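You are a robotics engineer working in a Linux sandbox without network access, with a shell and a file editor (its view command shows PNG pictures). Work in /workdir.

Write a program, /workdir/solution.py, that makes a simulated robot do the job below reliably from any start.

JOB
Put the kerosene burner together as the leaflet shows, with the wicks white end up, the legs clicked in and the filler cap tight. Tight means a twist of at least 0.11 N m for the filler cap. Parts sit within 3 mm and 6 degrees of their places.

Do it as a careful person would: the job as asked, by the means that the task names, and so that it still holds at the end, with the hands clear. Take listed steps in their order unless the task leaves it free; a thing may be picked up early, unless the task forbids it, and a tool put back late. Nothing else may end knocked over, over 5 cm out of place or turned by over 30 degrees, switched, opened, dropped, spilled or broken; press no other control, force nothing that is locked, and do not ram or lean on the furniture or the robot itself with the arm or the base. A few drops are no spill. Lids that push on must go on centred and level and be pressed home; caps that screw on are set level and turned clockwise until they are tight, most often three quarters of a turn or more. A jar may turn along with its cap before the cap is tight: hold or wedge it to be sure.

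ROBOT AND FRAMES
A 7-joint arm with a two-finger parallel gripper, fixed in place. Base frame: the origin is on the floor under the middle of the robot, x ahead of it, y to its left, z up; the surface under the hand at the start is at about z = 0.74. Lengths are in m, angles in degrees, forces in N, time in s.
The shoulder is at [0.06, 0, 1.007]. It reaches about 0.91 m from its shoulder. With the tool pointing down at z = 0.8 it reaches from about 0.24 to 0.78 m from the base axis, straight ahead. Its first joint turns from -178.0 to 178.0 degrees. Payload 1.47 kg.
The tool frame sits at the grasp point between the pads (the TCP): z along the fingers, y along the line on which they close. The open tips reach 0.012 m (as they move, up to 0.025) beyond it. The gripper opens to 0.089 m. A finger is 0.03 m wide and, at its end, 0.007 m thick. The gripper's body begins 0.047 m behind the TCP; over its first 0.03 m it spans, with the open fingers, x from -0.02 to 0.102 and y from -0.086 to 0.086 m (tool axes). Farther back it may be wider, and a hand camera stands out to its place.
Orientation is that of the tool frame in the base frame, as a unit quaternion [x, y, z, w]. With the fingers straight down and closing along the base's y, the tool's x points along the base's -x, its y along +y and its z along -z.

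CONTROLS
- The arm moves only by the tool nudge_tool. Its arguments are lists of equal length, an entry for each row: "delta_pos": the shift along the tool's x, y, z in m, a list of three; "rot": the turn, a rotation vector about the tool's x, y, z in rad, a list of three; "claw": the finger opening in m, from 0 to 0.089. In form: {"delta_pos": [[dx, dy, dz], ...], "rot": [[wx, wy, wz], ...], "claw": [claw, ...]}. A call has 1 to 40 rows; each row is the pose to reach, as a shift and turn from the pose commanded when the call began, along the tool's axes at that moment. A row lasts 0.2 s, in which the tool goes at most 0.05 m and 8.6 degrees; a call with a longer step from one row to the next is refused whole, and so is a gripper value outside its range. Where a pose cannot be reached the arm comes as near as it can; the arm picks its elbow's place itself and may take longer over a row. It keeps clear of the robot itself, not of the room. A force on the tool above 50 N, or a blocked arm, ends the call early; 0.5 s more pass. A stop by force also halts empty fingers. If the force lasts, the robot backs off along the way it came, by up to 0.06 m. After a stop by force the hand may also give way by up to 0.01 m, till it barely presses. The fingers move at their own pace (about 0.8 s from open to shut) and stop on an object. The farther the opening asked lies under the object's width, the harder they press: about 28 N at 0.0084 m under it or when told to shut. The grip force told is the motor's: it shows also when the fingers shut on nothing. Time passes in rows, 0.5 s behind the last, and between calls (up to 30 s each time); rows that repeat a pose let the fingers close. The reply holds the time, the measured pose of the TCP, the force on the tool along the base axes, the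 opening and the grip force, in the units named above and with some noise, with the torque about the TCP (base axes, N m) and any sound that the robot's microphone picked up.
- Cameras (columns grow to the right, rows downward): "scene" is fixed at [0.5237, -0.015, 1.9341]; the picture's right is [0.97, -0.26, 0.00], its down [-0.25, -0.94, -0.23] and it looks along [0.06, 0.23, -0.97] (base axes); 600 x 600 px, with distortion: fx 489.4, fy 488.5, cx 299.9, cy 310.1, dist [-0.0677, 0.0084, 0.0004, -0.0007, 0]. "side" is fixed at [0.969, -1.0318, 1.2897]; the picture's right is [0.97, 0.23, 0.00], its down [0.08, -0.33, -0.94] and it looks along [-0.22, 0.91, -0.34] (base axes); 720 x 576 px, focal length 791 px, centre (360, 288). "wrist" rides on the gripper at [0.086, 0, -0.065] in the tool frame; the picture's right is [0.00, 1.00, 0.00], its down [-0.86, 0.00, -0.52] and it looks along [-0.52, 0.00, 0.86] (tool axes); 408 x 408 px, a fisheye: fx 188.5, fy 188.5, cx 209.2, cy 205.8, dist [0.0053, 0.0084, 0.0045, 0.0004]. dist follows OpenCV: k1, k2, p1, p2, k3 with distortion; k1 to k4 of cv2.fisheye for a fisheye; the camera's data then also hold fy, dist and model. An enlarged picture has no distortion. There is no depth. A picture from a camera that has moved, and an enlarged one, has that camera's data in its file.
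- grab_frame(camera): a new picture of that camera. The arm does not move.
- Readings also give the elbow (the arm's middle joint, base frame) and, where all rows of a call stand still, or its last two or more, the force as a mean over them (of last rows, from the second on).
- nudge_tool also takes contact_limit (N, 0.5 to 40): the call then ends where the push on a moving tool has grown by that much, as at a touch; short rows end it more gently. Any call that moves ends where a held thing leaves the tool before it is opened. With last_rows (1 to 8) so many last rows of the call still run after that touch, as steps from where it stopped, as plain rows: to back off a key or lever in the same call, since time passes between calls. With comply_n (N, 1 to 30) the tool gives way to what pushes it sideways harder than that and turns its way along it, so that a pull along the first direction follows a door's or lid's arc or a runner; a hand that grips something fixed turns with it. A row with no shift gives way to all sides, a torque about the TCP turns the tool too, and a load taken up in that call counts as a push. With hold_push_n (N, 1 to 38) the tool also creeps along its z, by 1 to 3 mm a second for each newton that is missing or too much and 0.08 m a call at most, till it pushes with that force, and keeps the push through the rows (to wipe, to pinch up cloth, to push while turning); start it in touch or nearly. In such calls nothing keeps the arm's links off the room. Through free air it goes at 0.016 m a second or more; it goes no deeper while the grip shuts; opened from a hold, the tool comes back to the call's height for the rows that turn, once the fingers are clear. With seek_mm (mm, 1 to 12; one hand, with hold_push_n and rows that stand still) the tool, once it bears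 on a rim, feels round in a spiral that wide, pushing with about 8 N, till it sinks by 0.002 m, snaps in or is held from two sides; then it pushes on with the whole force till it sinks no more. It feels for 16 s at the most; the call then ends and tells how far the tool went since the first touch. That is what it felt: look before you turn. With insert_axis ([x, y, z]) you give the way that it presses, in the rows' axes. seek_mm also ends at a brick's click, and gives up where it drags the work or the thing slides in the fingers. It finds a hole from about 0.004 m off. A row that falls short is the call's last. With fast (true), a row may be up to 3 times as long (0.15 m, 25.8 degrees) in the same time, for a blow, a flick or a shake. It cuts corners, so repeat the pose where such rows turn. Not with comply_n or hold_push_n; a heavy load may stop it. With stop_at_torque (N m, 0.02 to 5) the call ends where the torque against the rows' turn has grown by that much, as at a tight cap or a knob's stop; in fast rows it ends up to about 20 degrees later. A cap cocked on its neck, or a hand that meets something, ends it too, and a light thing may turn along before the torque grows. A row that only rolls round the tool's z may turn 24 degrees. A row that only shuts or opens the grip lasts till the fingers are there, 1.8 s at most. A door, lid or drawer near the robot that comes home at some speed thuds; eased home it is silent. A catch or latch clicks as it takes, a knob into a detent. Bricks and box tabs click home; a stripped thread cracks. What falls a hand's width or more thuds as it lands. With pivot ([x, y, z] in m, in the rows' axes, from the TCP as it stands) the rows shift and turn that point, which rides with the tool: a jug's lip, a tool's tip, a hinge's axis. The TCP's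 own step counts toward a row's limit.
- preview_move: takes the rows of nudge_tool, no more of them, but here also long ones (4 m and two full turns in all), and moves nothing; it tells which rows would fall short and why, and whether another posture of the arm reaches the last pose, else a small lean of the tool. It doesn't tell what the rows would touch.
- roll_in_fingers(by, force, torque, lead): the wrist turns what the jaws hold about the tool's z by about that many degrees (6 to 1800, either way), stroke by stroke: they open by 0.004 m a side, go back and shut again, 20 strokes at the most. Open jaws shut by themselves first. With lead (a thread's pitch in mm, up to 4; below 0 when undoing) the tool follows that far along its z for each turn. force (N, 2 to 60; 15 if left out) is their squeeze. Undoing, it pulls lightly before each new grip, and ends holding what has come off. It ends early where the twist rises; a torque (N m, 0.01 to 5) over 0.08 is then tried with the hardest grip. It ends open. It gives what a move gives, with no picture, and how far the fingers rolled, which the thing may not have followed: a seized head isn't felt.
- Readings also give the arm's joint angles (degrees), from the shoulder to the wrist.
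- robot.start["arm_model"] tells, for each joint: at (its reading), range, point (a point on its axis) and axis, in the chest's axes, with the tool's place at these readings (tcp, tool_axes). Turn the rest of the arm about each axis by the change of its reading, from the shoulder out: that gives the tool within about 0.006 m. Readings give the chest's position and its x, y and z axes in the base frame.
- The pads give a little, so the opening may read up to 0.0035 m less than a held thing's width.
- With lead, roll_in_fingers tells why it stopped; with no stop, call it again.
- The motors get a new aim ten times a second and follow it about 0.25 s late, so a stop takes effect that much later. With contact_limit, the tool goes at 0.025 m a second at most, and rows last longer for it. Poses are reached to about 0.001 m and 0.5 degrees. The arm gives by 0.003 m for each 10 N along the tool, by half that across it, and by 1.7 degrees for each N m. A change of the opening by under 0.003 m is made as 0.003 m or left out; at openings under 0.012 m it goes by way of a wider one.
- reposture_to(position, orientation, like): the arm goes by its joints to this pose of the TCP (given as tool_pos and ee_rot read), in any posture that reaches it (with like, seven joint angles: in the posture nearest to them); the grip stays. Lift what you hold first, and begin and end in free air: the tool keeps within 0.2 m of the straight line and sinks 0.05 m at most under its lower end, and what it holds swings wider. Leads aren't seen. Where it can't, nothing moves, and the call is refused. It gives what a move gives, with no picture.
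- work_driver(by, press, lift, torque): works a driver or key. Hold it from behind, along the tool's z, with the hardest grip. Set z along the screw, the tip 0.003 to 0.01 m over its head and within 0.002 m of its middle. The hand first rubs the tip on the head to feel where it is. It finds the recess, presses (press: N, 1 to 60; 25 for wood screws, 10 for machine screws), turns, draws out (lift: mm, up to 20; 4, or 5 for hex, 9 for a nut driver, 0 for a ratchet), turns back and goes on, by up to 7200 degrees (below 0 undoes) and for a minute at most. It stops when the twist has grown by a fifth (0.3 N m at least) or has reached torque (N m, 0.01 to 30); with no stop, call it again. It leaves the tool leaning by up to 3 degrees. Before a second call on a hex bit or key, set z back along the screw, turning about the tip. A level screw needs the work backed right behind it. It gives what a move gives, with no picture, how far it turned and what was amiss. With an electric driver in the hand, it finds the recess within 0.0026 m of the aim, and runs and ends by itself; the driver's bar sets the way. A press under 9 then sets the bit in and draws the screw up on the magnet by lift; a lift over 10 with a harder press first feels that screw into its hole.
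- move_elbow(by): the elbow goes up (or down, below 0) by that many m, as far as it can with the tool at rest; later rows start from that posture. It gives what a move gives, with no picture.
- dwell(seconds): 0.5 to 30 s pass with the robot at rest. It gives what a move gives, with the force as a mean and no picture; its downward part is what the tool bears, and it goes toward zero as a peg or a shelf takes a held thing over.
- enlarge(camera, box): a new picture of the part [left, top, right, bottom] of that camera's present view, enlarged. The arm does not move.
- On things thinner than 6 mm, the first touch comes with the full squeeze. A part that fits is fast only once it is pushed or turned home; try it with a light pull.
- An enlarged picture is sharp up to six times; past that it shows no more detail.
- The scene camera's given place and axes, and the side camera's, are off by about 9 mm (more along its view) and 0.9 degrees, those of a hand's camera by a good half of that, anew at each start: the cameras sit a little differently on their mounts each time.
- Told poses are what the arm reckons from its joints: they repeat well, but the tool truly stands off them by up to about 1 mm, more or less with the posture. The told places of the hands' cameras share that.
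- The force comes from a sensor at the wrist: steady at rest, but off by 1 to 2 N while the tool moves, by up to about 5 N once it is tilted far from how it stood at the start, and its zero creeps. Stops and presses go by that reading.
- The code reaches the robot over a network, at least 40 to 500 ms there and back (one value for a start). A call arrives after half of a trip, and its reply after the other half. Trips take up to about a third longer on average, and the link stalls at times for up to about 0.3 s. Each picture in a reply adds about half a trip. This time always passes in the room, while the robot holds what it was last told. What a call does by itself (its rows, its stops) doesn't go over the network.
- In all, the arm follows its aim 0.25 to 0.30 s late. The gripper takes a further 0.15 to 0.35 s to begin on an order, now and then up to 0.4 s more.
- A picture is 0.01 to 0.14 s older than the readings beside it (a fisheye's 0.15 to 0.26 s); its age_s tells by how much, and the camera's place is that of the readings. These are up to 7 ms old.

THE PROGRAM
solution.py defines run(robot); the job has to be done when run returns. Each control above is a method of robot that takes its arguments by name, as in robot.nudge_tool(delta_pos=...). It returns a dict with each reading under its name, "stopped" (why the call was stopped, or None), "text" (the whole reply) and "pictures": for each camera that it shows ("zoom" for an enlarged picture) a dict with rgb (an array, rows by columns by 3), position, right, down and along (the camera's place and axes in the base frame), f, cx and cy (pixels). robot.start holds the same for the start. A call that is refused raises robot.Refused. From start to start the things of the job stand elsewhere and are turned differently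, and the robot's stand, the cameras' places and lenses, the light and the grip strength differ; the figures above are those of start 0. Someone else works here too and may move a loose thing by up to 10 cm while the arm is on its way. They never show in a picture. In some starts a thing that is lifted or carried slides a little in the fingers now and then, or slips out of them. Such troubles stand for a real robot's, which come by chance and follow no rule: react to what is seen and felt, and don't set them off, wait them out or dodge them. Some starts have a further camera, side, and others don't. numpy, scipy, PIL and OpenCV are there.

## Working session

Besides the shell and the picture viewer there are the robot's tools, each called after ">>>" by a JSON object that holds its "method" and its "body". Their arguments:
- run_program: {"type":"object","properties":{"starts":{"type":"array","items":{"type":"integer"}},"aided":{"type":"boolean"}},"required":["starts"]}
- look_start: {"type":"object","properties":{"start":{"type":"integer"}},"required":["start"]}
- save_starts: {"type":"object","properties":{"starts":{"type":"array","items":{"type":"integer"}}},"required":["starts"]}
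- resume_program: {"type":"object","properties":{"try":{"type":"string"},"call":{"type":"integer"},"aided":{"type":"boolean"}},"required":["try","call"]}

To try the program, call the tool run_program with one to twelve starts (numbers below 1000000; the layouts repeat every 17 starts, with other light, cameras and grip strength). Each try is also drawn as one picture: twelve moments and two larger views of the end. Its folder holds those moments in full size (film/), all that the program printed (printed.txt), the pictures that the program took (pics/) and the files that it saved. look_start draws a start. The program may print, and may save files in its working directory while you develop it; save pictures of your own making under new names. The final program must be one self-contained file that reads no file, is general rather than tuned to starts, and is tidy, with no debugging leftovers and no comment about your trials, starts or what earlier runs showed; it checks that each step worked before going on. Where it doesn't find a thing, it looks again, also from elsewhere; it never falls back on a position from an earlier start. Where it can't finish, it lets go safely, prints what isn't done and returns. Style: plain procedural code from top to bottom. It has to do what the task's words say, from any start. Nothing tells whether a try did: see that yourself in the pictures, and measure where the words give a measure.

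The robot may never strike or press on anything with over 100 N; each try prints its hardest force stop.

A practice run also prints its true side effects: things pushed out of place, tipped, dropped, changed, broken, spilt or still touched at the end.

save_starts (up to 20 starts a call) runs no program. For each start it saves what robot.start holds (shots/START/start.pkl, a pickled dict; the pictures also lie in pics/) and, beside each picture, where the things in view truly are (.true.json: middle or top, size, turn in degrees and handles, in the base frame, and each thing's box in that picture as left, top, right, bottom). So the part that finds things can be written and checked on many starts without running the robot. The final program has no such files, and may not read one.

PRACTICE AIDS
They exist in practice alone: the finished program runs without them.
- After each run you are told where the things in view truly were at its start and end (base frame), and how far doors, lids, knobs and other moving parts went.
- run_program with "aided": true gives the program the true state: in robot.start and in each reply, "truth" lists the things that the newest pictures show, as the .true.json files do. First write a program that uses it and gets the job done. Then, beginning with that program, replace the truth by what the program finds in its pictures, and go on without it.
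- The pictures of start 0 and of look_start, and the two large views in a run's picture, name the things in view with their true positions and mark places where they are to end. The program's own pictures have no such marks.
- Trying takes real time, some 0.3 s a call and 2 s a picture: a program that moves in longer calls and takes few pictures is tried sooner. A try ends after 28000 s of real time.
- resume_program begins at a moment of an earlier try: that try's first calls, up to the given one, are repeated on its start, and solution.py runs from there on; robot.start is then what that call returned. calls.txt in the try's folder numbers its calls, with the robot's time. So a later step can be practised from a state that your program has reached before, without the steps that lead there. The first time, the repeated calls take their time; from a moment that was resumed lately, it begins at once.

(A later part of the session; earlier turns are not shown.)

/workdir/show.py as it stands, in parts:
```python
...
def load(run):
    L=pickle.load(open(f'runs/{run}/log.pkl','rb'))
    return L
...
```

>>> {"method": "run_program", "body": {"starts": [130,131,132,133,134,135,136,137], "aided": true}}

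```text
start 130: the program ran to its end; ended at 684 s after 263 calls; force stops 0; side effects: none; picture: runs/037_start130/film.png
truly, at the start (base frame, m): kerosene tank middle [0.568, 0.146, 0.788], turned 44.0 degrees; wick tube middle [0.243, 0.248, 0.771], turned -41.0 degrees; wick tube middle [0.275, 0.22, 0.771], turned -41.0 degrees; wick tube middle [0.307, 0.193, 0.771], turned -41.0 degrees; wick tube middle [0.27, 0.28, 0.771], turned -41.0 degrees; wick tube middle [0.302, 0.252, 0.771], turned -41.0 degrees; wick tube middle [0.334, 0.225, 0.771], turned -41.0 degrees; inner flame tube middle [0.333, 0.47, 0.775], turned 136.0 degrees; outer flame tube middle [0.47, 0.351, 0.778], turned 67.0 degrees; burner jacket middle [0.508, 0.546, 0.788], turned 149.0 degrees; flame spreader middle [0.754, -0.264, 0.752], turned 151.0 degrees; pot ring middle [0.857, 0.009, 0.756], turned -27.0 degrees; burner leg middle [0.61, -0.067, 0.813], turned -46.0 degrees; burner leg middle [0.645, -0.103, 0.813], turned -46.0 degrees; burner leg middle [0.68, -0.139, 0.813], turned -46.0 degrees; filler cap middle [0.524, -0.073, 0.748], turned 128.0 degrees
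truly, at the end (base frame, m): kerosene tank middle [0.568, 0.146, 0.788], turned 44.0 degrees; wick tube middle [0.243, 0.248, 0.771], turned -41.0 degrees; wick tube middle [0.275, 0.22, 0.771], turned -41.0 degrees; wick tube middle [0.307, 0.193, 0.771], turned -41.0 degrees; wick tube middle [0.27, 0.28, 0.771], turned -41.0 degrees; wick tube middle [0.302, 0.252, 0.771], turned -41.0 degrees; wick tube middle [0.334, 0.225, 0.771], turned -41.0 degrees; inner flame tube middle [0.333, 0.47, 0.775], turned 136.0 degrees; outer flame tube middle [0.47, 0.351, 0.778], turned 67.0 degrees; burner jacket middle [0.508, 0.546, 0.788], turned 149.0 degrees; flame spreader middle [0.705, 0.088, 0.752], turned -173.0 degrees; pot ring middle [0.857, 0.009, 0.756], turned -27.0 degrees; burner leg middle [0.609, -0.069, 0.813], turned -45.0 degrees; burner leg middle [0.644, -0.104, 0.813], turned -45.0 degrees; burner leg middle [0.68, -0.139, 0.813], turned -45.0 degrees; filler cap middle [0.524, -0.073, 0.748], turned 128.0 degrees
ok( 0.81 0.30 1.09) ok( 0.80 5.87 1.95) ok( 0.79 16.25 5.68) FAIL it does not get any further[675] MISHAP there is no way to stand the flame spreader up

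start 131: the program ran to its end; ended at 314 s after 114 calls; force stops 0; side effects: none; picture: runs/037_start131/film.png
truly, at the start (base frame, m): kerosene tank middle [0.646, 0.132, 0.788], turned -35.0 degrees; wick tube middle [0.316, 0.267, 0.771], turned -43.0 degrees; wick tube middle [0.347, 0.238, 0.771], turned -43.0 degrees; wick tube middle [0.377, 0.21, 0.771], turned -43.0 degrees; wick tube middle [0.345, 0.298, 0.771], turned -43.0 degrees; wick tube middle [0.375, 0.269, 0.771], turned -43.0 degrees; wick tube middle [0.406, 0.24, 0.771], turned -43.0 degrees; inner flame tube middle [0.357, 0.399, 0.775], turned 89.0 degrees; outer flame tube middle [0.526, 0.334, 0.778], turned 177.0 degrees; burner jacket middle [0.426, 0.52, 0.788], turned 117.0 degrees; flame spreader middle [0.848, -0.278, 0.752], turned 68.0 degrees; pot ring middle [0.882, -0.066, 0.756], turned -133.0 degrees; burner leg middle [0.673, -0.141, 0.813], turned -51.0 degrees; burner leg middle [0.704, -0.18, 0.813], turned -51.0 degrees; burner leg middle [0.735, -0.219, 0.813], turned -51.0 degrees; filler cap middle [0.567, -0.05, 0.748], turned 69.0 degrees
truly, at the end (base frame, m): kerosene tank middle [0.646, 0.132, 0.788], turned -35.0 degrees; wick tube middle [0.316, 0.267, 0.771], turned -43.0 degrees; wick tube middle [0.347, 0.238, 0.771], turned -43.0 degrees; wick tube middle [0.377, 0.21, 0.771], turned -43.0 degrees; wick tube middle [0.345, 0.298, 0.771], turned -43.0 degrees; wick tube middle [0.375, 0.269, 0.771], turned -43.0 degrees; wick tube middle [0.406, 0.24, 0.771], turned -43.0 degrees; inner flame tube middle [0.357, 0.399, 0.775], turned 89.0 degrees; outer flame tube middle [0.526, 0.334, 0.778], turned 177.0 degrees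; burner jacket middle [0.426, 0.52, 0.788], turned 117.0 degrees; flame spreader middle [0.892, -0.279, 0.753], turned 15.0 degrees; pot ring middle [0.882, -0.066, 0.756], turned -133.0 degrees; burner leg middle [0.673, -0.141, 0.813], turned -51.0 degrees; burner leg middle [0.704, -0.18, 0.813], turned -51.0 degrees; burner leg middle [0.735, -0.219, 0.813], turned -51.0 degrees; filler cap middle [0.567, -0.05, 0.748], turned 69.0 degrees
FAIL it does not get any further[311] MISHAP the flame spreader was not found and taken

start 132: the program ran to its end; ended at 227 s after 90 calls; force stops 0; side effects: ks spreader is still touched; picture: runs/037_start132/film.png
truly, at the start (base frame, m): kerosene tank middle [0.629, 0.262, 0.788], turned -60.0 degrees; wick tube middle [0.32, 0.351, 0.771], turned -44.0 degrees; wick tube middle [0.35, 0.322, 0.771], turned -44.0 degrees; wick tube middle [0.38, 0.292, 0.771], turned -44.0 degrees; wick tube middle [0.349, 0.381, 0.771], turned -44.0 degrees; wick tube middle [0.379, 0.352, 0.771], turned -44.0 degrees; wick tube middle [0.409, 0.323, 0.771], turned -44.0 degrees; inner flame tube middle [0.347, 0.547, 0.775], turned 100.0 degrees; outer flame tube middle [0.479, 0.461, 0.778], turned -130.0 degrees; burner jacket middle [0.433, 0.676, 0.788], turned -1.0 degrees; flame spreader middle [0.849, -0.192, 0.752], turned 8.0 degrees; pot ring middle [0.894, 0.048, 0.756], turned -147.0 degrees; burner leg middle [0.66, 0.015, 0.813], turned -40.0 degrees; burner leg middle [0.698, -0.017, 0.813], turned -40.0 degrees; burner leg middle [0.736, -0.049, 0.813], turned -40.0 degrees; filler cap middle [0.472, 0.143, 0.748], turned 103.0 degrees
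truly, at the end (base frame, m): kerosene tank middle [0.629, 0.262, 0.788], turned -60.0 degrees; wick tube middle [0.32, 0.351, 0.771], turned -44.0 degrees; wick tube middle [0.35, 0.322, 0.771], turned -44.0 degrees; wick tube middle [0.38, 0.292, 0.771], turned -44.0 degrees; wick tube middle [0.349, 0.381, 0.771], turned -44.0 degrees; wick tube middle [0.379, 0.352, 0.771], turned -44.0 degrees; wick tube middle [0.409, 0.323, 0.771], turned -44.0 degrees; inner flame tube middle [0.347, 0.547, 0.775], turned 100.0 degrees; outer flame tube middle [0.479, 0.461, 0.778], turned -130.0 degrees; burner jacket middle [0.433, 0.676, 0.788], turned -1.0 degrees; flame spreader middle [0.683, 0.042, 0.9], turned 4.0 degrees; pot ring middle [0.894, 0.048, 0.756], turned -147.0 degrees; burner leg middle [0.66, 0.015, 0.813], turned -40.0 degrees; burner leg middle [0.698, -0.017, 0.813], turned -40.0 degrees; burner leg middle [0.736, -0.049, 0.813], turned -40.0 degrees; filler cap middle [0.472, 0.143, 0.748], turned 103.0 degrees
ok( 0.79 1.69 3.32) ok( 0.75 28.19 8.70) FAIL the arm did not get where it was sent

start 133: the program ran to its end; ended at 481 s after 235 calls; force stops 0; side effects: none; picture: runs/037_start133/film.png
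truly, at the start (base frame, m): kerosene tank middle [0.667, 0.152, 0.788], turned -42.0 degrees; wick tube middle [0.354, 0.298, 0.771], turned -43.0 degrees; wick tube middle [0.385, 0.269, 0.771], turned -43.0 degrees; wick tube middle [0.415, 0.24, 0.771], turned -43.0 degrees; wick tube middle [0.383, 0.328, 0.771], turned -43.0 degrees; wick tube middle [0.414, 0.299, 0.771], turned -43.0 degrees; wick tube middle [0.444, 0.27, 0.771], turned -43.0 degrees; inner flame tube middle [0.24, 0.337, 0.775], turned 74.0 degrees; outer flame tube middle [0.722, 0.4, 0.778], turned 178.0 degrees; burner jacket middle [0.494, 0.556, 0.788], turned -6.0 degrees; flame spreader middle [0.875, -0.263, 0.752], turned -98.0 degrees; pot ring middle [0.926, -0.028, 0.756], turned -40.0 degrees; burner leg middle [0.692, -0.092, 0.813], turned -37.0 degrees; burner leg middle [0.732, -0.122, 0.813], turned -37.0 degrees; burner leg middle [0.772, -0.152, 0.813], turned -37.0 degrees; filler cap middle [0.529, 0.026, 0.748], turned -140.0 degrees
truly, at the end (base frame, m): kerosene tank middle [0.667, 0.152, 0.788], turned -42.0 degrees; wick tube middle [0.354, 0.298, 0.771], turned -43.0 degrees; wick tube middle [0.385, 0.269, 0.771], turned -43.0 degrees; wick tube middle [0.415, 0.24, 0.771], turned -43.0 degrees; wick tube middle [0.383, 0.328, 0.771], turned -43.0 degrees; wick tube middle [0.414, 0.299, 0.771], turned -43.0 degrees; wick tube middle [0.444, 0.27, 0.771], turned -43.0 degrees; inner flame tube middle [0.24, 0.337, 0.775], turned 74.0 degrees; outer flame tube middle [0.722, 0.4, 0.778], turned 178.0 degrees; burner jacket middle [0.494, 0.556, 0.788], turned -6.0 degrees; flame spreader middle [0.672, 0.15, 0.849], turned -23.0 degrees; pot ring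 middle [0.926, -0.028, 0.756], turned -40.0 degrees; burner leg middle [0.692, -0.092, 0.813], turned -37.0 degrees; burner leg middle [0.732, -0.122, 0.813], turned -37.0 degrees; burner leg middle [0.772, -0.152, 0.813], turned -37.0 degrees; filler cap middle [0.529, 0.026, 0.748], turned -140.0 degrees
ok( 0.79 0.72 1.69) ok( 0.78 1.26 95.32) ok( 0.78 1.39 95.68) ok( 0.73 1.30 95.54) ok( 0.78 1.33 96.07)

start 134: the program ran to its end; ended at 326 s after 119 calls; force stops 0; side effects: none; picture: runs/037_start134/film.png
truly, at the start (base frame, m): kerosene tank middle [0.667, 0.144, 0.788], turned 132.0 degrees; wick tube middle [0.291, 0.209, 0.771], turned -39.0 degrees; wick tube middle [0.324, 0.183, 0.771], turned -39.0 degrees; wick tube middle [0.356, 0.157, 0.771], turned -39.0 degrees; wick tube middle [0.317, 0.242, 0.771], turned -39.0 degrees; wick tube middle [0.35, 0.216, 0.771], turned -39.0 degrees; wick tube middle [0.383, 0.19, 0.771], turned -39.0 degrees; inner flame tube middle [0.389, 0.377, 0.775], turned -156.0 degrees; outer flame tube middle [0.459, 0.263, 0.778], turned -79.0 degrees; burner jacket middle [0.577, 0.489, 0.788], turned 0.0 degrees; flame spreader middle [0.82, -0.322, 0.752], turned -118.0 degrees; pot ring middle [0.872, -0.052, 0.756], turned -34.0 degrees; burner leg middle [0.643, -0.12, 0.813], turned -49.0 degrees; burner leg middle [0.676, -0.158, 0.813], turned -49.0 degrees; burner leg middle [0.709, -0.195, 0.813], turned -49.0 degrees; filler cap middle [0.508, 0.066, 0.748], turned -177.0 degrees
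truly, at the end (base frame, m): kerosene tank middle [0.667, 0.144, 0.788], turned 132.0 degrees; wick tube middle [0.291, 0.209, 0.771], turned -39.0 degrees; wick tube middle [0.324, 0.183, 0.771], turned -39.0 degrees; wick tube middle [0.356, 0.157, 0.771], turned -39.0 degrees; wick tube middle [0.317, 0.242, 0.771], turned -39.0 degrees; wick tube middle [0.35, 0.216, 0.771], turned -39.0 degrees; wick tube middle [0.383, 0.19, 0.771], turned -39.0 degrees; inner flame tube middle [0.389, 0.377, 0.775], turned -156.0 degrees; outer flame tube middle [0.459, 0.263, 0.778], turned -79.0 degrees; burner jacket middle [0.577, 0.489, 0.788], turned 0.0 degrees; flame spreader middle [0.742, -0.126, 0.753], turned 35.0 degrees; pot ring middle [0.872, -0.052, 0.756], turned -34.0 degrees; burner leg middle [0.643, -0.12, 0.813], turned -49.0 degrees; burner leg middle [0.676, -0.158, 0.813], turned -49.0 degrees; burner leg middle [0.709, -0.195, 0.813], turned -49.0 degrees; filler cap middle [0.508, 0.066, 0.748], turned -177.0 degrees
ok( 0.82 1.05 -0.01) FAIL it does not get any further[317] MISHAP there is no way to stand the flame spreader up

start 135: the program ran to its end; ended at 343 s after 135 calls; force stops 0; side effects: none; picture: runs/037_start135/film.png
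truly, at the start (base frame, m): kerosene tank middle [0.622, 0.096, 0.788], turned -46.0 degrees; wick tube middle [0.352, 0.221, 0.771], turned -54.0 degrees; wick tube middle [0.377, 0.187, 0.771], turned -54.0 degrees; wick tube middle [0.402, 0.153, 0.771], turned -54.0 degrees; wick tube middle [0.386, 0.246, 0.771], turned -54.0 degrees; wick tube middle [0.411, 0.212, 0.771], turned -54.0 degrees; wick tube middle [0.436, 0.178, 0.771], turned -54.0 degrees; inner flame tube middle [0.223, 0.332, 0.775], turned 144.0 degrees; outer flame tube middle [0.468, 0.317, 0.778], turned -113.0 degrees; burner jacket middle [0.515, 0.553, 0.788], turned 65.0 degrees; flame spreader middle [0.856, -0.268, 0.752], turned 64.0 degrees; pot ring middle [0.907, -0.062, 0.756], turned 44.0 degrees; burner leg middle [0.649, -0.125, 0.813], turned -39.0 degrees; burner leg middle [0.688, -0.157, 0.813], turned -39.0 degrees; burner leg middle [0.726, -0.189, 0.813], turned -39.0 degrees; filler cap middle [0.558, -0.101, 0.748], turned 153.0 degrees
truly, at the end (base frame, m): kerosene tank middle [0.622, 0.096, 0.788], turned -46.0 degrees; wick tube middle [0.352, 0.221, 0.771], turned -54.0 degrees; wick tube middle [0.377, 0.187, 0.771], turned -54.0 degrees; wick tube middle [0.402, 0.153, 0.771], turned -54.0 degrees; wick tube middle [0.386, 0.246, 0.771], turned -54.0 degrees; wick tube middle [0.411, 0.212, 0.771], turned -54.0 degrees; wick tube middle [0.436, 0.178, 0.771], turned -54.0 degrees; inner flame tube middle [0.223, 0.332, 0.775], turned 144.0 degrees; outer flame tube middle [0.468, 0.317, 0.778], turned -113.0 degrees; burner jacket middle [0.515, 0.553, 0.788], turned 65.0 degrees; flame spreader middle [0.959, -0.182, 0.757], turned -4.0 degrees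; pot ring middle [0.908, -0.061, 0.756], turned 45.0 degrees; burner leg middle [0.649, -0.125, 0.813], turned -39.0 degrees; burner leg middle [0.688, -0.157, 0.813], turned -39.0 degrees; burner leg middle [0.726, -0.189, 0.813], turned -39.0 degrees; filler cap middle [0.558, -0.101, 0.748], turned 153.0 degrees
ok( 0.78 1.50 2.65) FAIL it does not get any further[339] MISHAP the flame spreader was not found and taken

start 136: the program ran to its end; ended at 533 s after 231 calls; force stops 0; side effects: none; picture: runs/037_start136/film.png
truly, at the start (base frame, m): kerosene tank middle [0.631, 0.272, 0.788], turned -36.0 degrees; wick tube middle [0.396, 0.474, 0.771], turned -69.0 degrees; wick tube middle [0.412, 0.435, 0.771], turned -69.0 degrees; wick tube middle [0.427, 0.396, 0.771], turned -69.0 degrees; wick tube middle [0.435, 0.49, 0.771], turned -69.0 degrees; wick tube middle [0.451, 0.45, 0.771], turned -69.0 degrees; wick tube middle [0.466, 0.411, 0.771], turned -69.0 degrees; inner flame tube middle [0.266, 0.532, 0.775], turned -16.0 degrees; outer flame tube middle [0.57, 0.527, 0.778], turned -126.0 degrees; burner jacket middle [0.337, 0.655, 0.788], turned 169.0 degrees; flame spreader middle [0.848, -0.158, 0.752], turned 173.0 degrees; pot ring middle [0.884, 0.083, 0.756], turned -57.0 degrees; burner leg middle [0.666, 0.018, 0.813], turned -39.0 degrees; burner leg middle [0.705, -0.014, 0.813], turned -39.0 degrees; burner leg middle [0.744, -0.045, 0.813], turned -39.0 degrees; filler cap middle [0.555, 0.091, 0.748], turned -95.0 degrees
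truly, at the end (base frame, m): kerosene tank middle [0.631, 0.272, 0.788], turned -36.0 degrees; wick tube middle [0.396, 0.474, 0.771], turned -69.0 degrees; wick tube middle [0.412, 0.435, 0.771], turned -69.0 degrees; wick tube middle [0.427, 0.396, 0.771], turned -69.0 degrees; wick tube middle [0.435, 0.49, 0.771], turned -69.0 degrees; wick tube middle [0.451, 0.45, 0.771], turned -69.0 degrees; wick tube middle [0.466, 0.411, 0.771], turned -69.0 degrees; inner flame tube middle [0.266, 0.532, 0.775], turned -16.0 degrees; outer flame tube middle [0.57, 0.527, 0.778], turned -126.0 degrees; burner jacket middle [0.337, 0.655, 0.788], turned 169.0 degrees; flame spreader middle [0.717, 0.126, 0.752], turned -33.0 degrees; pot ring middle [0.885, 0.083, 0.756], turned -57.0 degrees; burner leg middle [0.666, 0.018, 0.813], turned -39.0 degrees; burner leg middle [0.705, -0.014, 0.813], turned -39.0 degrees; burner leg middle [0.744, -0.046, 0.813], turned -39.0 degrees; filler cap middle [0.555, 0.091, 0.748], turned -95.0 degrees
okm( 0.82 2.99 2.51) ok( 0.79 1.19 2.01) ok( 0.79 16.81 4.22) ok( 0.79 3.92 0.20) ok( 0.82 0.44 1.08)

start 137: the program ran to its end; ended at 1833 s after 663 calls; force stops 0; side effects: none; picture: runs/037_start137/film.png
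truly, at the start (base frame, m): kerosene tank middle [0.465, 0.328, 0.788], turned 38.0 degrees; wick tube middle [0.162, 0.48, 0.771], turned -67.0 degrees; wick tube middle [0.179, 0.441, 0.771], turned -67.0 degrees; wick tube middle [0.195, 0.403, 0.771], turned -67.0 degrees; wick tube middle [0.2, 0.496, 0.771], turned -67.0 degrees; wick tube middle [0.217, 0.458, 0.771], turned -67.0 degrees; wick tube middle [0.234, 0.419, 0.771], turned -67.0 degrees; inner flame tube middle [0.263, 0.562, 0.775], turned 141.0 degrees; outer flame tube middle [0.386, 0.574, 0.778], turned -41.0 degrees; burner jacket middle [0.19, 0.71, 0.788], turned 0.0 degrees; flame spreader middle [0.707, -0.104, 0.752], turned -19.0 degrees; pot ring middle [0.781, 0.107, 0.756], turned -132.0 degrees; burner leg middle [0.548, 0.071, 0.813], turned -40.0 degrees; burner leg middle [0.587, 0.039, 0.813], turned -40.0 degrees; burner leg middle [0.625, 0.007, 0.813], turned -40.0 degrees; filler cap middle [0.719, 0.311, 0.748], turned 80.0 degrees
truly, at the end (base frame, m): kerosene tank middle [0.465, 0.328, 0.788], turned 38.0 degrees; wick tube middle [0.162, 0.48, 0.771], turned -67.0 degrees; wick tube middle [0.179, 0.441, 0.771], turned -67.0 degrees; wick tube middle [0.195, 0.403, 0.771], turned -67.0 degrees; wick tube middle [0.2, 0.496, 0.771], turned -67.0 degrees; wick tube middle [0.217, 0.458, 0.771], turned -67.0 degrees; wick tube middle [0.234, 0.419, 0.771], turned -67.0 degrees; inner flame tube middle [0.263, 0.562, 0.775], turned 141.0 degrees; outer flame tube middle [0.386, 0.574, 0.778], turned -41.0 degrees; burner jacket middle [0.19, 0.71, 0.788], turned 0.0 degrees; flame spreader middle [0.65, 0.065, 0.754], turned 51.0 degrees; pot ring middle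 [0.781, 0.107, 0.756], turned -132.0 degrees; burner leg middle [0.548, 0.071, 0.813], turned -40.0 degrees; burner leg middle [0.587, 0.039, 0.813], turned -40.0 degrees; burner leg middle [0.625, 0.007, 0.813], turned -40.0 degrees; filler cap middle [0.719, 0.311, 0.748], turned 80.0 degrees
ok( 0.84 1.97 -0.67) ok( 0.80 1.24 1.78) ok( 0.80 18.59 6.96) ok( 0.84 19.92 6.96) FAIL it does not get any further[1828] MISHAP the flame spreader was not found and taken
```

```bash
cd /workdir; for s in 130 131 132 134 135 137; do echo == $s; grep -v "  find\|survey\|scene" runs/037_start$s/log.txt | awk '/DROP/{buf=""} {buf=buf"\n"$0} END{print buf}' | cut -c1-170 | head -34; done
```

```text
== 130

[539] DROP spreader [ 0.642 -0.008  0.947]
[562]   tumbled 0.98 179.44 23.74
[562] #52 wide spreader
[562] rising 30 None
[562] rising 30 None
[562] rising 30 None
[562] rising 30 None
[562] rising 30 None
[562] rising 30 None
[562] rising 30 None
[562] rising 30 None
[562] rising 30 None
[562] rising 30 None
[562] rising 30 None
[562] rising 30 None
[562] rising 30 None
[562] rising 30 None
[562] rising 30 None
[562] rising 30 None
[562] rising 30 None
[562] rising 30 None
[562] rising 30 None
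[562] rising 30 None
[562] rising 30 None
[562] rising 30 None
[562] rising 30 None
[562] rising 30 None
[562] rising 30 None
[562] rising 30 None
[562] MISHAP there is no way to stand the flame spreader up
[589]   tumbled 0.99 179.22 24.01
[589] #54 wide spreader
[589] rising 30 None
== 131

[94] DROP spreader [ 0.828 -0.197  0.942]
[112]   tumbled 0.52 137.68 102.82
[112] #11 wide spreader
[127]   tumbled 0.65 167.33 -261.30
[127] #12 wide spreader
[127] moved spreader 0.41
[135]   tumbled 0.00 0.00 -740.10
[135] #13 wide spreader
[135] MISHAP the flame spreader was not found and taken
[152]   tumbled 0.51 142.95 103.51
[152] #15 wide spreader
[166]   tumbled 0.69 166.83 -260.02
[166] #16 wide spreader
[166] moved spreader 0.41
[174]   tumbled 0.00 0.00 -740.10
[174] #17 wide spreader
[174] MISHAP the flame spreader was not found and taken
[201]   tumbled 0.50 143.34 101.36
[201] #19 wide spreader
[215]   tumbled 0.65 161.34 -245.37
[215] #20 wide spreader
[215] moved spreader 0.40
[223]   tumbled 0.00 0.00 -740.10
[223] #21 wide spreader
[223] MISHAP the flame spreader was not found and taken
[248]   tumbled 0.50 142.70 101.38
[248] #23 wide spreader
[262]   tumbled 0.63 169.52 -260.76
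[262] #24 wide spreader
[262] moved spreader 0.41
[270]   tumbled 0.00 0.00 -740.10
[270] #25 wide spreader
[270] MISHAP the flame spreader was not found and taken
== 132

[173] DROP spreader [0.792 0.024 0.942]
[193]   tumbled 0.75 28.19 8.70
[193] #17 wide spreader
[209] #18 near spreader 0.84 [0.297 0.007 0.392]
[216] gripped spreader 0.0139 27.90 lean 20
[223] SHORT ['out of reach, approached as far as the arm can: row 10 (row 10: the arm is stretched; short by 0.026 m and 0.0 degrees)']
[227] SHORT ['out of reach, approached as far as the arm can: row 8 (row 8: the arm is stretched; short by 0.004 m and 0.0 degrees)']
== 134

[184] DROP spreader [ 0.799 -0.135  0.944]
[204]   tumbled 1.01 149.33 24.77
[204] #17 wide spreader
[204] rising 30 None
[204] MISHAP there is no way to stand the flame spreader up
[229]   tumbled 1.01 149.28 24.91
[229] #19 wide spreader
[229] rising 30 None
[229] MISHAP there is no way to stand the flame spreader up
[260]   tumbled 1.02 149.32 24.51
[260] #21 wide spreader
[260] rising 30 None
[260] MISHAP there is no way to stand the flame spreader up
[291]   tumbled 1.01 149.46 24.74
[291] #23 wide spreader
[291] rising 30 None
[291] MISHAP there is no way to stand the flame spreader up
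[317]   tumbled 1.01 149.34 25.32
[317] #25 wide spreader
[317] rising 30 None
[317] MISHAP there is no way to stand the flame spreader up
== 135

[166] DROP spreader [0.679 0.05  0.939]
[186]   tumbled 0.35 140.37 107.27
[186] #17 wide spreader
[198]   tumbled 0.37 169.22 -260.10
[198] #18 wide spreader
[198] MISHAP the flame spreader was not found and taken
[220]   tumbled 0.33 158.02 104.61
[220] #20 wide spreader
[232]   tumbled 0.52 159.80 -259.66
[232] #21 wide spreader
[232] MISHAP the flame spreader was not found and taken
[257]   tumbled 0.35 159.30 103.16
[257] #23 wide spreader
[270]   tumbled 0.40 167.40 -259.75
[270] #24 wide spreader
[270] MISHAP the flame spreader was not found and taken
[295]   tumbled 0.38 138.34 103.72
[295] #26 wide spreader
[308]   tumbled 0.07 164.00 -262.32
[308] #27 wide spreader
[308] MISHAP the flame spreader was not found and taken
[327]   tumbled 0.40 41.02 99.06
[327] #29 wide spreader
[339]   tumbled 0.44 167.61 -261.87
[339] #30 wide spreader
[339] MISHAP the flame spreader was not found and taken
== 137

[440] DROP spreader [0.676 0.051 0.939]
[463]   tumbled 0.81 3.84 1.54
[463] #38 wide spreader
[475] #39 near spreader 0.56 [0.533 0.044 0.03 ]
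[479] MISSED spreader [0.4 0.8 3.9]
[491]   tumbled 0.86 3.91 2.23
[491] #40 wide spreader
[501] #41 near spreader 0.56 [ 0.001 -0.406  0.056]
[506] MISSED spreader [ 0.3 -0.2  3.6]
[518]   tumbled 0.81 4.57 2.62
[518] #42 wide spreader
[529] #43 near spreader 0.60 [-0.151 -0.38   0.093]
[534] MISSED spreader [ 0.5 -0.1  3.8]
[545]   tumbled 0.86 3.50 2.16
[545] #44 wide spreader
[555] #45 near spreader 0.53 [-0.017  0.08   0.03 ]
[560] MISSED spreader [0.9 0.3 4. ]
[571]   tumbled 0.85 3.17 2.26
[571] #46 wide spreader
[581] #47 near spreader 0.60 [-0.02  -0.471  0.027]
[586] MISSED spreader [0.2 0.2 3.7]
[598]   tumbled 0.85 3.89 2.46
[598] #48 wide spreader
[608] #49 near spreader 0.54 [ 0.077 -0.484  0.035]
[612] MISSED spreader [0.5 0.  3.6]
[624]   tumbled 0.86 3.56 2.21
[624] #50 wide spreader
[635] #51 near spreader 0.54 [ 0.309 -0.356  0.019]
[639] MISSED spreader [0.8 0.8 3.7]
[651]   tumbled 0.84 3.60 2.25
[651] #52 wide spreader
[662] #53 near spreader 0.57 [-0.117 -0.137  0.032]
[666] MISSED spreader [0.  0.4 3.9]
```

```bash
cd /workdir; cat show.py; python3 - <<'E'
import pickle,numpy as np,cv2
ims=[]
for s,i in ((130,52),(131,11),(134,17),(135,17),(137,38),(137,39)):
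    L=pickle.load(open(f'runs/037_start{s}/log.pkl','rb'))[i]
    im=cv2.imdecode(L['pic']['rgb'],1)[...,::-1];ims.append(cv2.resize(im,(500,500)))
    print(s,[ {k:v for k,v in t.items() if k in('middle','tilt','tilted','name')} for t in (L['truth'] or []) if 'spreader' in t['name']])
cv2.imwrite('v/a.png',np.vstack([np.hstack(ims[:3]),np.hstack(ims[3:])]))
E
```

```text
from dev import *
import sys
def load(run):
    L=pickle.load(open(f'runs/{run}/log.pkl','rb'))
    return L
def restore(l):
    S.mount,S.table,S.hand_tint,S.tank,S.board,S.fitted,S.load=l['mount'],l['table'],l['tint'],l['tank'],l['board'],list(l['fitted']),l['load']
    S.loose=[Bag(kind=k,frame=T) for k,T in l['loose']];S.at=l['tool'];S.aim=l['aim'];S.reply={}
    S.camera=pose((.086,0,-.065),np.array([[0,1,0],[-.856,0,-.517],[-.517,0,.856]]).T)
    return view_of(dict(l['pic'],rgb=cv2.imdecode(l['pic']['rgb'],1)),l['tool'],l['gap'])
if __name__=='__main__':
    ims=[];bare=False
    for a in sys.argv[1:]:
        if a=='raw':bare=not bare;continue
        if 'start' in a:L=load(a);continue
        l=L[int(a)];v=restore(l);ims.append(draw(v,[] if bare else l['items'],[t for t in things_but() if t[0]!='tank' or all(k!='tank' for k,_ in l['items'])] if l['tag']!='cal' and l['tag'][:4] not in('wide','near') else [],k=1.5,text=a+' '+l['tag']))
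    mont(ims,'v/a.png',3 if len(ims)!=4 else 2,612 if len(ims)<7 else 500)
130 [{'name': 'flame spreader', 'tilt': 180}]
131 [{'name': 'flame spreader', 'tilt': 150}]
134 [{'name': 'flame spreader', 'tilt': 150}]
135 [{'name': 'flame spreader', 'tilt': 19}]
137 [{'name': 'flame spreader', 'tilt': 6}]
137 [{'name': 'flame spreader', 'tilt': 6}]
```

View /workdir/v/a.png

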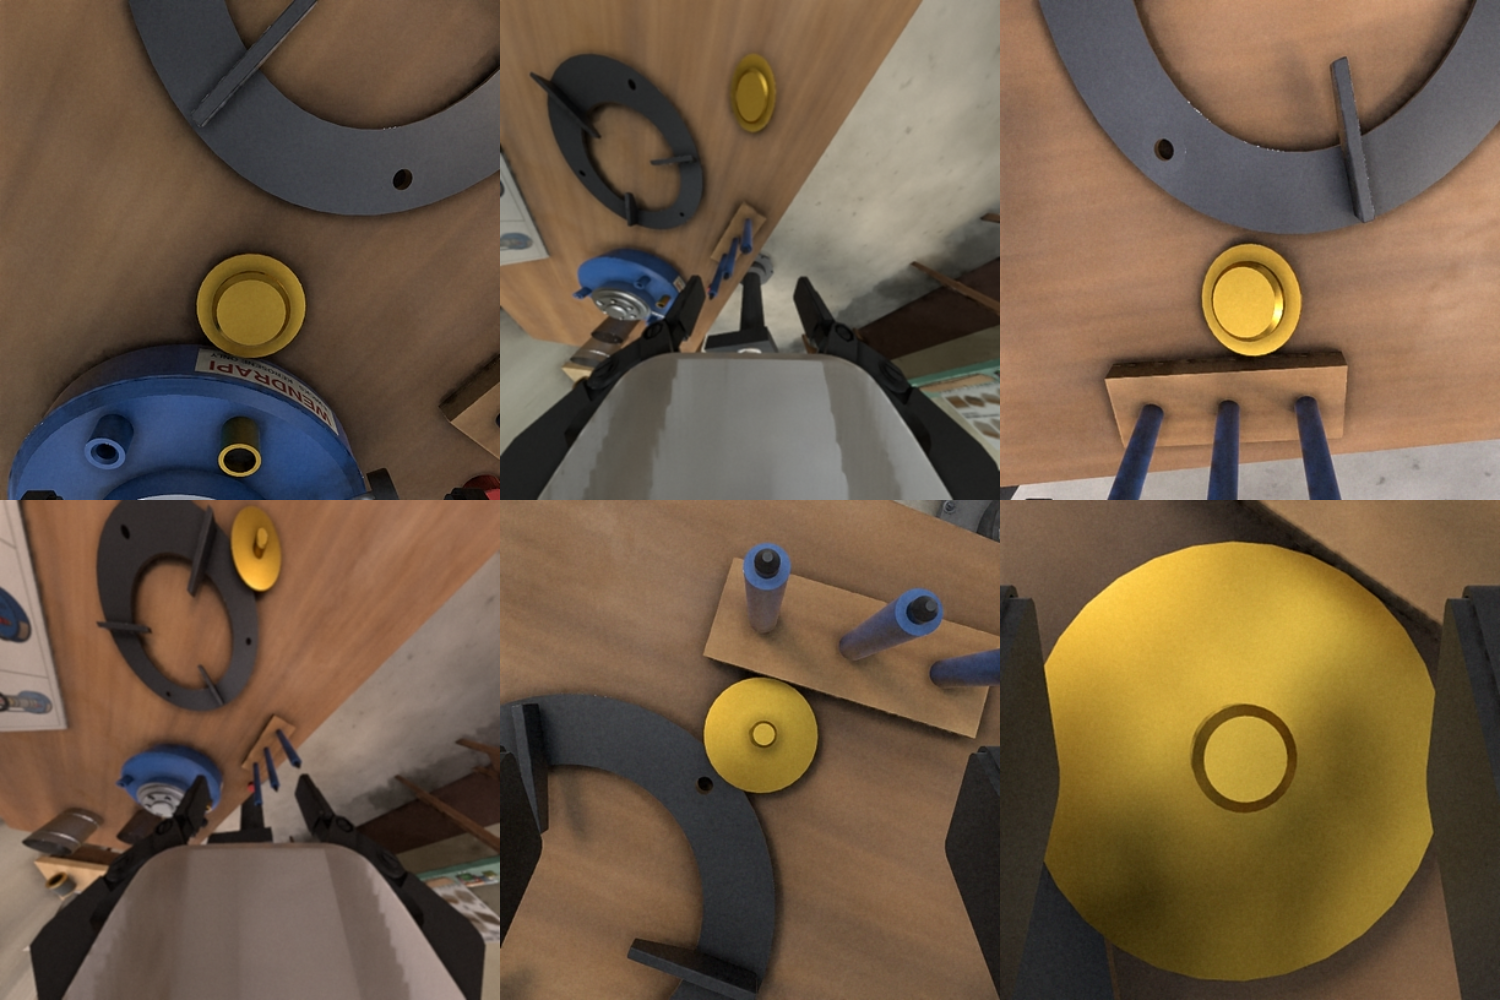

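```bash
cd /workdir; cat t_tum.py t_flip.py; sed -n 175,330p src/c_vision.py; cat ed.py
```

```text
from show import *
SHAPES['underside']=shape(drums=[(0,0,0,.019,0,.003),(0,0,0,.0215,.003,.006),(0,0,0,.031,.006,.0085)],
    rims=[(0,0,.006,.031,0),(0,0,0,.019,0),(0,0,.006,.022,0)],marks=[],enough=0)
def fit_tumbled(view, others):
    mask = (feature(view, 'yellow') * open_ground(view) > 0.5).astype(np.uint8)
    blob = max(cv2.findContours(mask, cv2.RETR_EXTERNAL, cv2.CHAIN_APPROX_NONE)[0], key=len)
    middle, sizes, _ = cv2.fitEllipse(blob)
    centre = carry_points(view.frame, np.append(middle - view.centre, view.f) * 0.063 / (max(sizes)+1))
    basis = pose(centre, view.frame[:3, :3])
    tilts = np.arange(-40, 41, 4) * DEG
    changes = lattice(*[(-0.0012, 0, 0.0012)] * 2, (-.008,0,.008), tilts, tilts, 0)
    out=[]
    for kind, flip in (('spreader', 0), ('underside', np.pi)):
        frame = pose(centre, turn((flip, 0, 0))) @ pose(-0.007 * UP)
        fits=[]
        for start in search(view, kind, frame, changes, others, basis, 0.0):
            for _ in range(2):start,s=fit([view], kind, start, others, (0.003, 0.003, 0.005, 0.1, 0.1, 1e-4))
            fits.append((start,s))
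        out.append((kind,*max(fits,key=lambda p:p[1])))
    return centre,out
ims=[]
for s in sys.argv[2:]:
    L=load(f'{sys.argv[1]}_start{s}');seen=[]
    for i,l in enumerate(L):
        if l['tag']!='wide spreader':continue
        t=[t for t in (l['truth'] or []) if t['name']=='flame spreader']
        if not t:continue
        t=t[0];key=(tuple(t['centre']),tuple(l['tool'][:3,3].round(2)))
        if key in seen:continue
        seen.append(key)
        v=restore(l);t0=time.time()
        c,out=fit_tumbled(v,[x for x in things_but() if x[0]!='spreader'])
        k,F,sup=max(out,key=lambda o:o[2])
        print(s,i,'true tilt',t.get('tilt',0),'blob',((c-t['centre'])*1e3).round(),[round(o[2],2) for o in out],'tilt %.0f'%(tilt_of(F)/DEG),((carry_points(F,.012*UP)-t['centre'])*1e3).round(1),'%.1fs'%(time.time()-t0))
        if t.get('tilt',0)>5:
            im=draw(v,[(k,F)],k=3);u=project(v,c[None])[0][0]*3;ims.append(cv2.getRectSubPix(im,(400,400),tuple(map(float,u))))
mont(ims,'v/a.png',4,400)
from show import *
import dev
dev.say=lambda *a,**k:None
B=pickle.load(open('boards.pkl','rb'))
rng=np.random.default_rng(int(sys.argv[1]));kind='spreader';n=dict(rise=0,lay=0,none=0);worst=0
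for s in range(17):
    th=start_truth(s);reset();S.tank=dict(th)['tank'];S.reply={};S.board=B[s]
    S.camera=pose((.086,0,-.065),np.array([[0,1,0],[-.856,0,-.517],[-.517,0,.856]]).T)
    done=['cap','wick','inner','outer']
    S.fitted=[(k,t) for k,t in seats() if k in done]
    S.homes=[(k,f) for k,f in th if k in done+[kind]]
    S.loose=[Bag(kind=k,frame=f) for k,f in th if k not in done+['tank',kind]]
    tubes=pillars(things_but(),.021);home=dict(th)[kind][:2,3]
    for rep in range(3):
        while 1:
            c=home+rng.uniform(0,.6)*(S.tank[:2,3]-home)+rng.normal(0,.03,2)
            F=upright(*c,.74+.0165,rng.uniform(0,7))@pose(axes=turn((0,150*DEG,0)))@pose(-DISC)
            P=carry_points(F,circle(.031,24,z=.007))
            if gaps(P,np.zeros(len(P)),tubes).min()>0 and apart(F,dict(th)['ring'])>.14:break
        p=Bag(kind=kind,frame=F);t=time.time()
        r='rise' if plan_rising(p) else 'lay' if plan_laying(p) else 'none';n[r]+=1;worst=max(worst,time.time()-t)
        if r=='none':print(s,'gap %.0f'%(1e3*gaps(P,np.zeros(len(P)),tubes).min()),'r %.2f'%np.linalg.norm(c-SHOULDER[:2]),'dir %.0f'%(wrap(np.arctan2(F[1,2],F[0,2])-bearing(F[:3,3]))/DEG),'%.1fs'%(time.time()-t),end='; ')
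print(n,'worst %.1f s'%worst)
    return tank, board, things


# ---------------------------------------------------------------- outlines

def outline(kind, frame, view):
    """Points on a thing's edges, their directions and wall half widths, in the thing's own frame."""
    model, eye = SHAPES[kind], (inverse(frame) @ view.frame)[:3, 3]
    points, directions, walls = [], [], []

    def add(where, along, wall=0.0):
        points.append(where)
        directions.append(np.broadcast_to(along, where.shape))
        walls.append(np.full(len(where), wall))

    for x, y, z, radius, wall in model.rims:
        count = int(np.clip(radius * 1800, 20, 90))
        add(circle(radius, count, x, y, z), np.cross(UP, circle(1, count)), wall)
    for x, y, radius, low, high in model.flanks:
        spread = np.arccos(min(1, radius / max(1e-6, np.hypot(eye[0] - x, eye[1] - y))))
        for side in (spread, -spread) if spread > 0.3 else ():
            dx, dy = polar(radius, np.arctan2(eye[1] - y, eye[0] - x) + side)
            add(axis_points(low, high, int((high - low) / 0.009) + 2) + (x + dx, y + dy, 0), UP)
    for start, end in model.bars:
        add(np.linspace(start, end, 14), (end - start) / np.linalg.norm(end - start))
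    return np.concatenate(points), np.concatenate(directions), np.concatenate(walls)


def hidden(points, view, things):
    """Which points the fingers or the given (kind, pose) pairs cover in a view."""
    def slab(start, ray, low, high):
        ray = np.where(abs(ray) < 1e-9, 1e-9, ray)
        first, second = (low - start) / ray, (high - start) / ray
        return np.minimum(first, second), np.maximum(first, second)

    covered = np.zeros(len(points), bool)
    for kind, frame in things:
        start = carry_points(inverse(frame), points)[:, None]
        ray = carry_points(inverse(frame), view.frame[:3, 3]) - start
        x, y, inner, outer, low, high = SHAPES[kind].drums.T
        dx, dy = start[..., 0] - x, start[..., 1] - y
        speed = ray[..., 0] ** 2 + ray[..., 1] ** 2 + 1e-12
        nearest = -(dx * ray[..., 0] + dy * ray[..., 1]) / speed
        miss = dx ** 2 + dy ** 2 - nearest ** 2 * speed
        body = np.sqrt(np.maximum((outer - 0.0003) ** 2 - miss, 0) / speed)
        bore = np.sqrt(np.maximum((inner + 0.0008) ** 2 - miss, 0) / speed) * (inner > 0)
        enter, leave = slab(start[..., 2], ray[..., 2], low + 0.0004, high - 0.0012)
        enter = np.maximum(np.maximum(enter, nearest - body), 0)
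        leave = np.minimum(np.minimum(leave, nearest + body), 1)
        covered |= ((enter < leave) & ((enter < nearest - bore) | (leave > nearest + bore))).any(axis=1)
    if view.tool is not None:
        start = carry_points(inverse(view.tool), points)[:, None]
        ray = carry_points(inverse(view.tool), view.frame[:3, 3]) - start
        boxes = hand_boxes(view.opening)
        enter, leave = slab(start, ray, boxes[:, 0] - 0.001, boxes[:, 1] + 0.001)
        covered |= (np.maximum(enter.max(axis=2), 0) < np.minimum(leave.min(axis=2), 1)).any(axis=1)
    return covered


def edges_in_sight(view, kind, frame, others, floor):
    """The outline points that a view should show: own place, pixel, normal, wall half width, pixels per m."""
    local, directions, walls = outline(kind, frame, view)
    points = carry_points(frame, local)
    pixels, depth = project(view, points)
    along = project(view, points + directions @ frame[:3, :3].T * 1e-4)[0] - pixels
    normal = along[:, ::-1] * (1, -1) / (np.linalg.norm(along, axis=1, keepdims=True) + 1e-12)
    keep = (pixels > 5).all(axis=1) & (pixels < np.array(view.image.shape[1::-1]) - 6).all(axis=1)
    keep &= (points[:, 2] > floor) & ~hidden(points, view, [(kind, frame), *others])
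    return local[keep], pixels[keep], normal[keep], walls[keep], view.f / depth[keep]


def sample(view, where):
    where = where.astype(np.float32)
    return cv2.remap(view.tones, where[..., 0], where[..., 1], cv2.INTER_CUBIC, borderMode=cv2.BORDER_REPLICATE)


def colour_match(view, kind, frame, others, floor):
    """How well the colours on a thing's surface agree with a view, from 0 to 1."""
    shares = []
    for name, local in SHAPES[kind].skin:
        points = carry_points(frame, local)
        points = points[(points[:, 2] > floor) & ~hidden(points, view, [(kind, frame), *others])]
        if len(points) > 2:
            pixels = project(view, points)[0].astype(np.float32)
            shares.append(cv2.remap(feature(view, name), pixels[:, :1], pixels[:, 1:], cv2.INTER_LINEAR).mean())
    return float(min(shares, default=1.0))


def lattice(*ranges):
    """Every combination of the values for each of the three shifts and three turns."""
    return np.stack(np.meshgrid(*ranges), axis=-1).reshape(-1, 6).astype(float)


def search(view, kind, frame, changes, others, basis, floor):
    """Tries small changes of a pose, along and about the axes of basis; gives the few that lie best on edges."""
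    def moved(points, some):
        return points @ turn(some[:, 3:]).transpose(0, 2, 1) + some[:, None, :3]

    def merits(some):
        pixels = project(view, carry_points(basis, moved(arms, some).reshape(-1, 3)))[0].reshape(len(some), -1, 2)
        before, after = sample(view, pixels - across), sample(view, pixels + across)
        strength = np.linalg.norm(after - before, axis=2)
        if walls.any():
            crest = sample(view, pixels[:, walls > 0])
            rise = ((crest - before[:, walls > 0]) * (crest - after[:, walls > 0])).sum(axis=2)
            strength[:, walls > 0] = np.sqrt(np.maximum(rise, 0))
        return (strength / (strength + 12)).mean(axis=1)

    local, _, normal, walls, scale = edges_in_sight(view, kind, frame, others, floor)
    if len(local) < 8:
        return []
    arms = carry_points(inverse(basis) @ frame, local)
    across = normal * np.maximum(1.2 + (walls > 0), (0.0004 + walls) * scale)[:, None]
    merit = np.concatenate([merits(changes[first:first + 100]) for first in range(0, len(changes), 100)])
    places, found = moved(arms[::len(arms) // 40 + 1], changes), []
    for _ in range(3):
        best = merit.argmax()
        found.append(basis @ pose(changes[best, :3], turn(changes[best, 3:])) @ inverse(basis) @ frame)
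        merit[np.linalg.norm(places - places[best], axis=2).max(axis=1) < 0.0018] = 0
    return found


def match_edges(view, kind, frame, others, reach, floor=0.0):
    """Seeks the picture's edge within reach (m) of each outline point that should be in sight."""
    local, pixels, normal, walls, scale = edges_in_sight(view, kind, frame, others, floor)
    if len(local) < 8:
        return None
    step = max(0.5, np.median(scale) * 0.00012)
    window = np.maximum(reach * scale, 2.0)[:, None]
    wall = np.rint(np.maximum(walls * scale, 1.4) / step).astype(int) * (walls > 0)
    half = int(window.max() / step) + wall.max() + 3
    offsets = np.arange(-half, half + 1) * step
    where = pixels[:, None] + normal[:, None] * offsets[:, None]
    aside = normal[:, None, ::-1] * (3 * step, -3 * step)
    slope = np.gradient(sum(sample(view, where + k * aside) for k in (-1, 0, 1)), axis=1) * 2 / 3
    rows, columns = np.arange(len(pixels))[:, None], np.arange(len(offsets))
    product = (slope[rows, np.maximum(columns - wall[:, None], 0)]
               * slope[rows, np.minimum(columns + wall[:, None], len(offsets) - 1)]).sum(axis=2)
    strength = np.sqrt(np.maximum(np.where(wall[:, None] > 0, -product, product), 0))
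    left, middle, right = strength[:, :-2], strength[:, 1:-1], strength[:, 2:]
    offsets = offsets[1:-1]
    merit = (np.minimum(middle, 25) * ((middle > left) & (middle >= right) & (abs(offsets) <= window))
             * np.exp(-1.2 * (offsets / window) ** 2))
    pick = (rows[:, 0], merit.argmax(axis=1))
    bend = np.minimum(left[pick] - 2 * middle[pick] + right[pick], -1e-6)
    offset = offsets[pick[1]] + step * np.clip(0.5 * (left[pick] - right[pick]) / bend, -0.5, 0.5)
    found = (merit[pick] > 0) & (middle[pick] > 3.5)
    close = found & (abs(offset) < np.maximum(0.8, 0.0004 * scale))
    return Bag(local=local[found], pixel=(pixels + normal * offset[:, None])[found], normal=normal[found],
               weight=np.minimum(middle[pick][found] / 10, 1), support=close.sum() / max(len(pixels) + 4, 30))


def edge_misfit(view, match, frame, camera=None):
    """Distances (m) between the matched edges and the outline, and how they grow as its points move."""
    camera = view.frame if camera is None else camera
    pixels, depth = project(view, carry_points(frame, match.local), camera)
def sub(f,a,b):
    f='/workdir/src/'+f if not f.startswith(('src','/')) else f
    s=open(f).read();assert s.count(a)==1,(f,s.count(a),a);open(f,'w').write(s.replace(a,b))
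def cut(f,a,b,new=''):
    f='/workdir/src/'+f
    s=open(f).read();assert s.count(a)==1,(f,s.count(a),a);i=s.index(a);j=len(s) if b is None else s.index(b,i+1);open(f,'w').write(s[:i]+new+s[j:])
```

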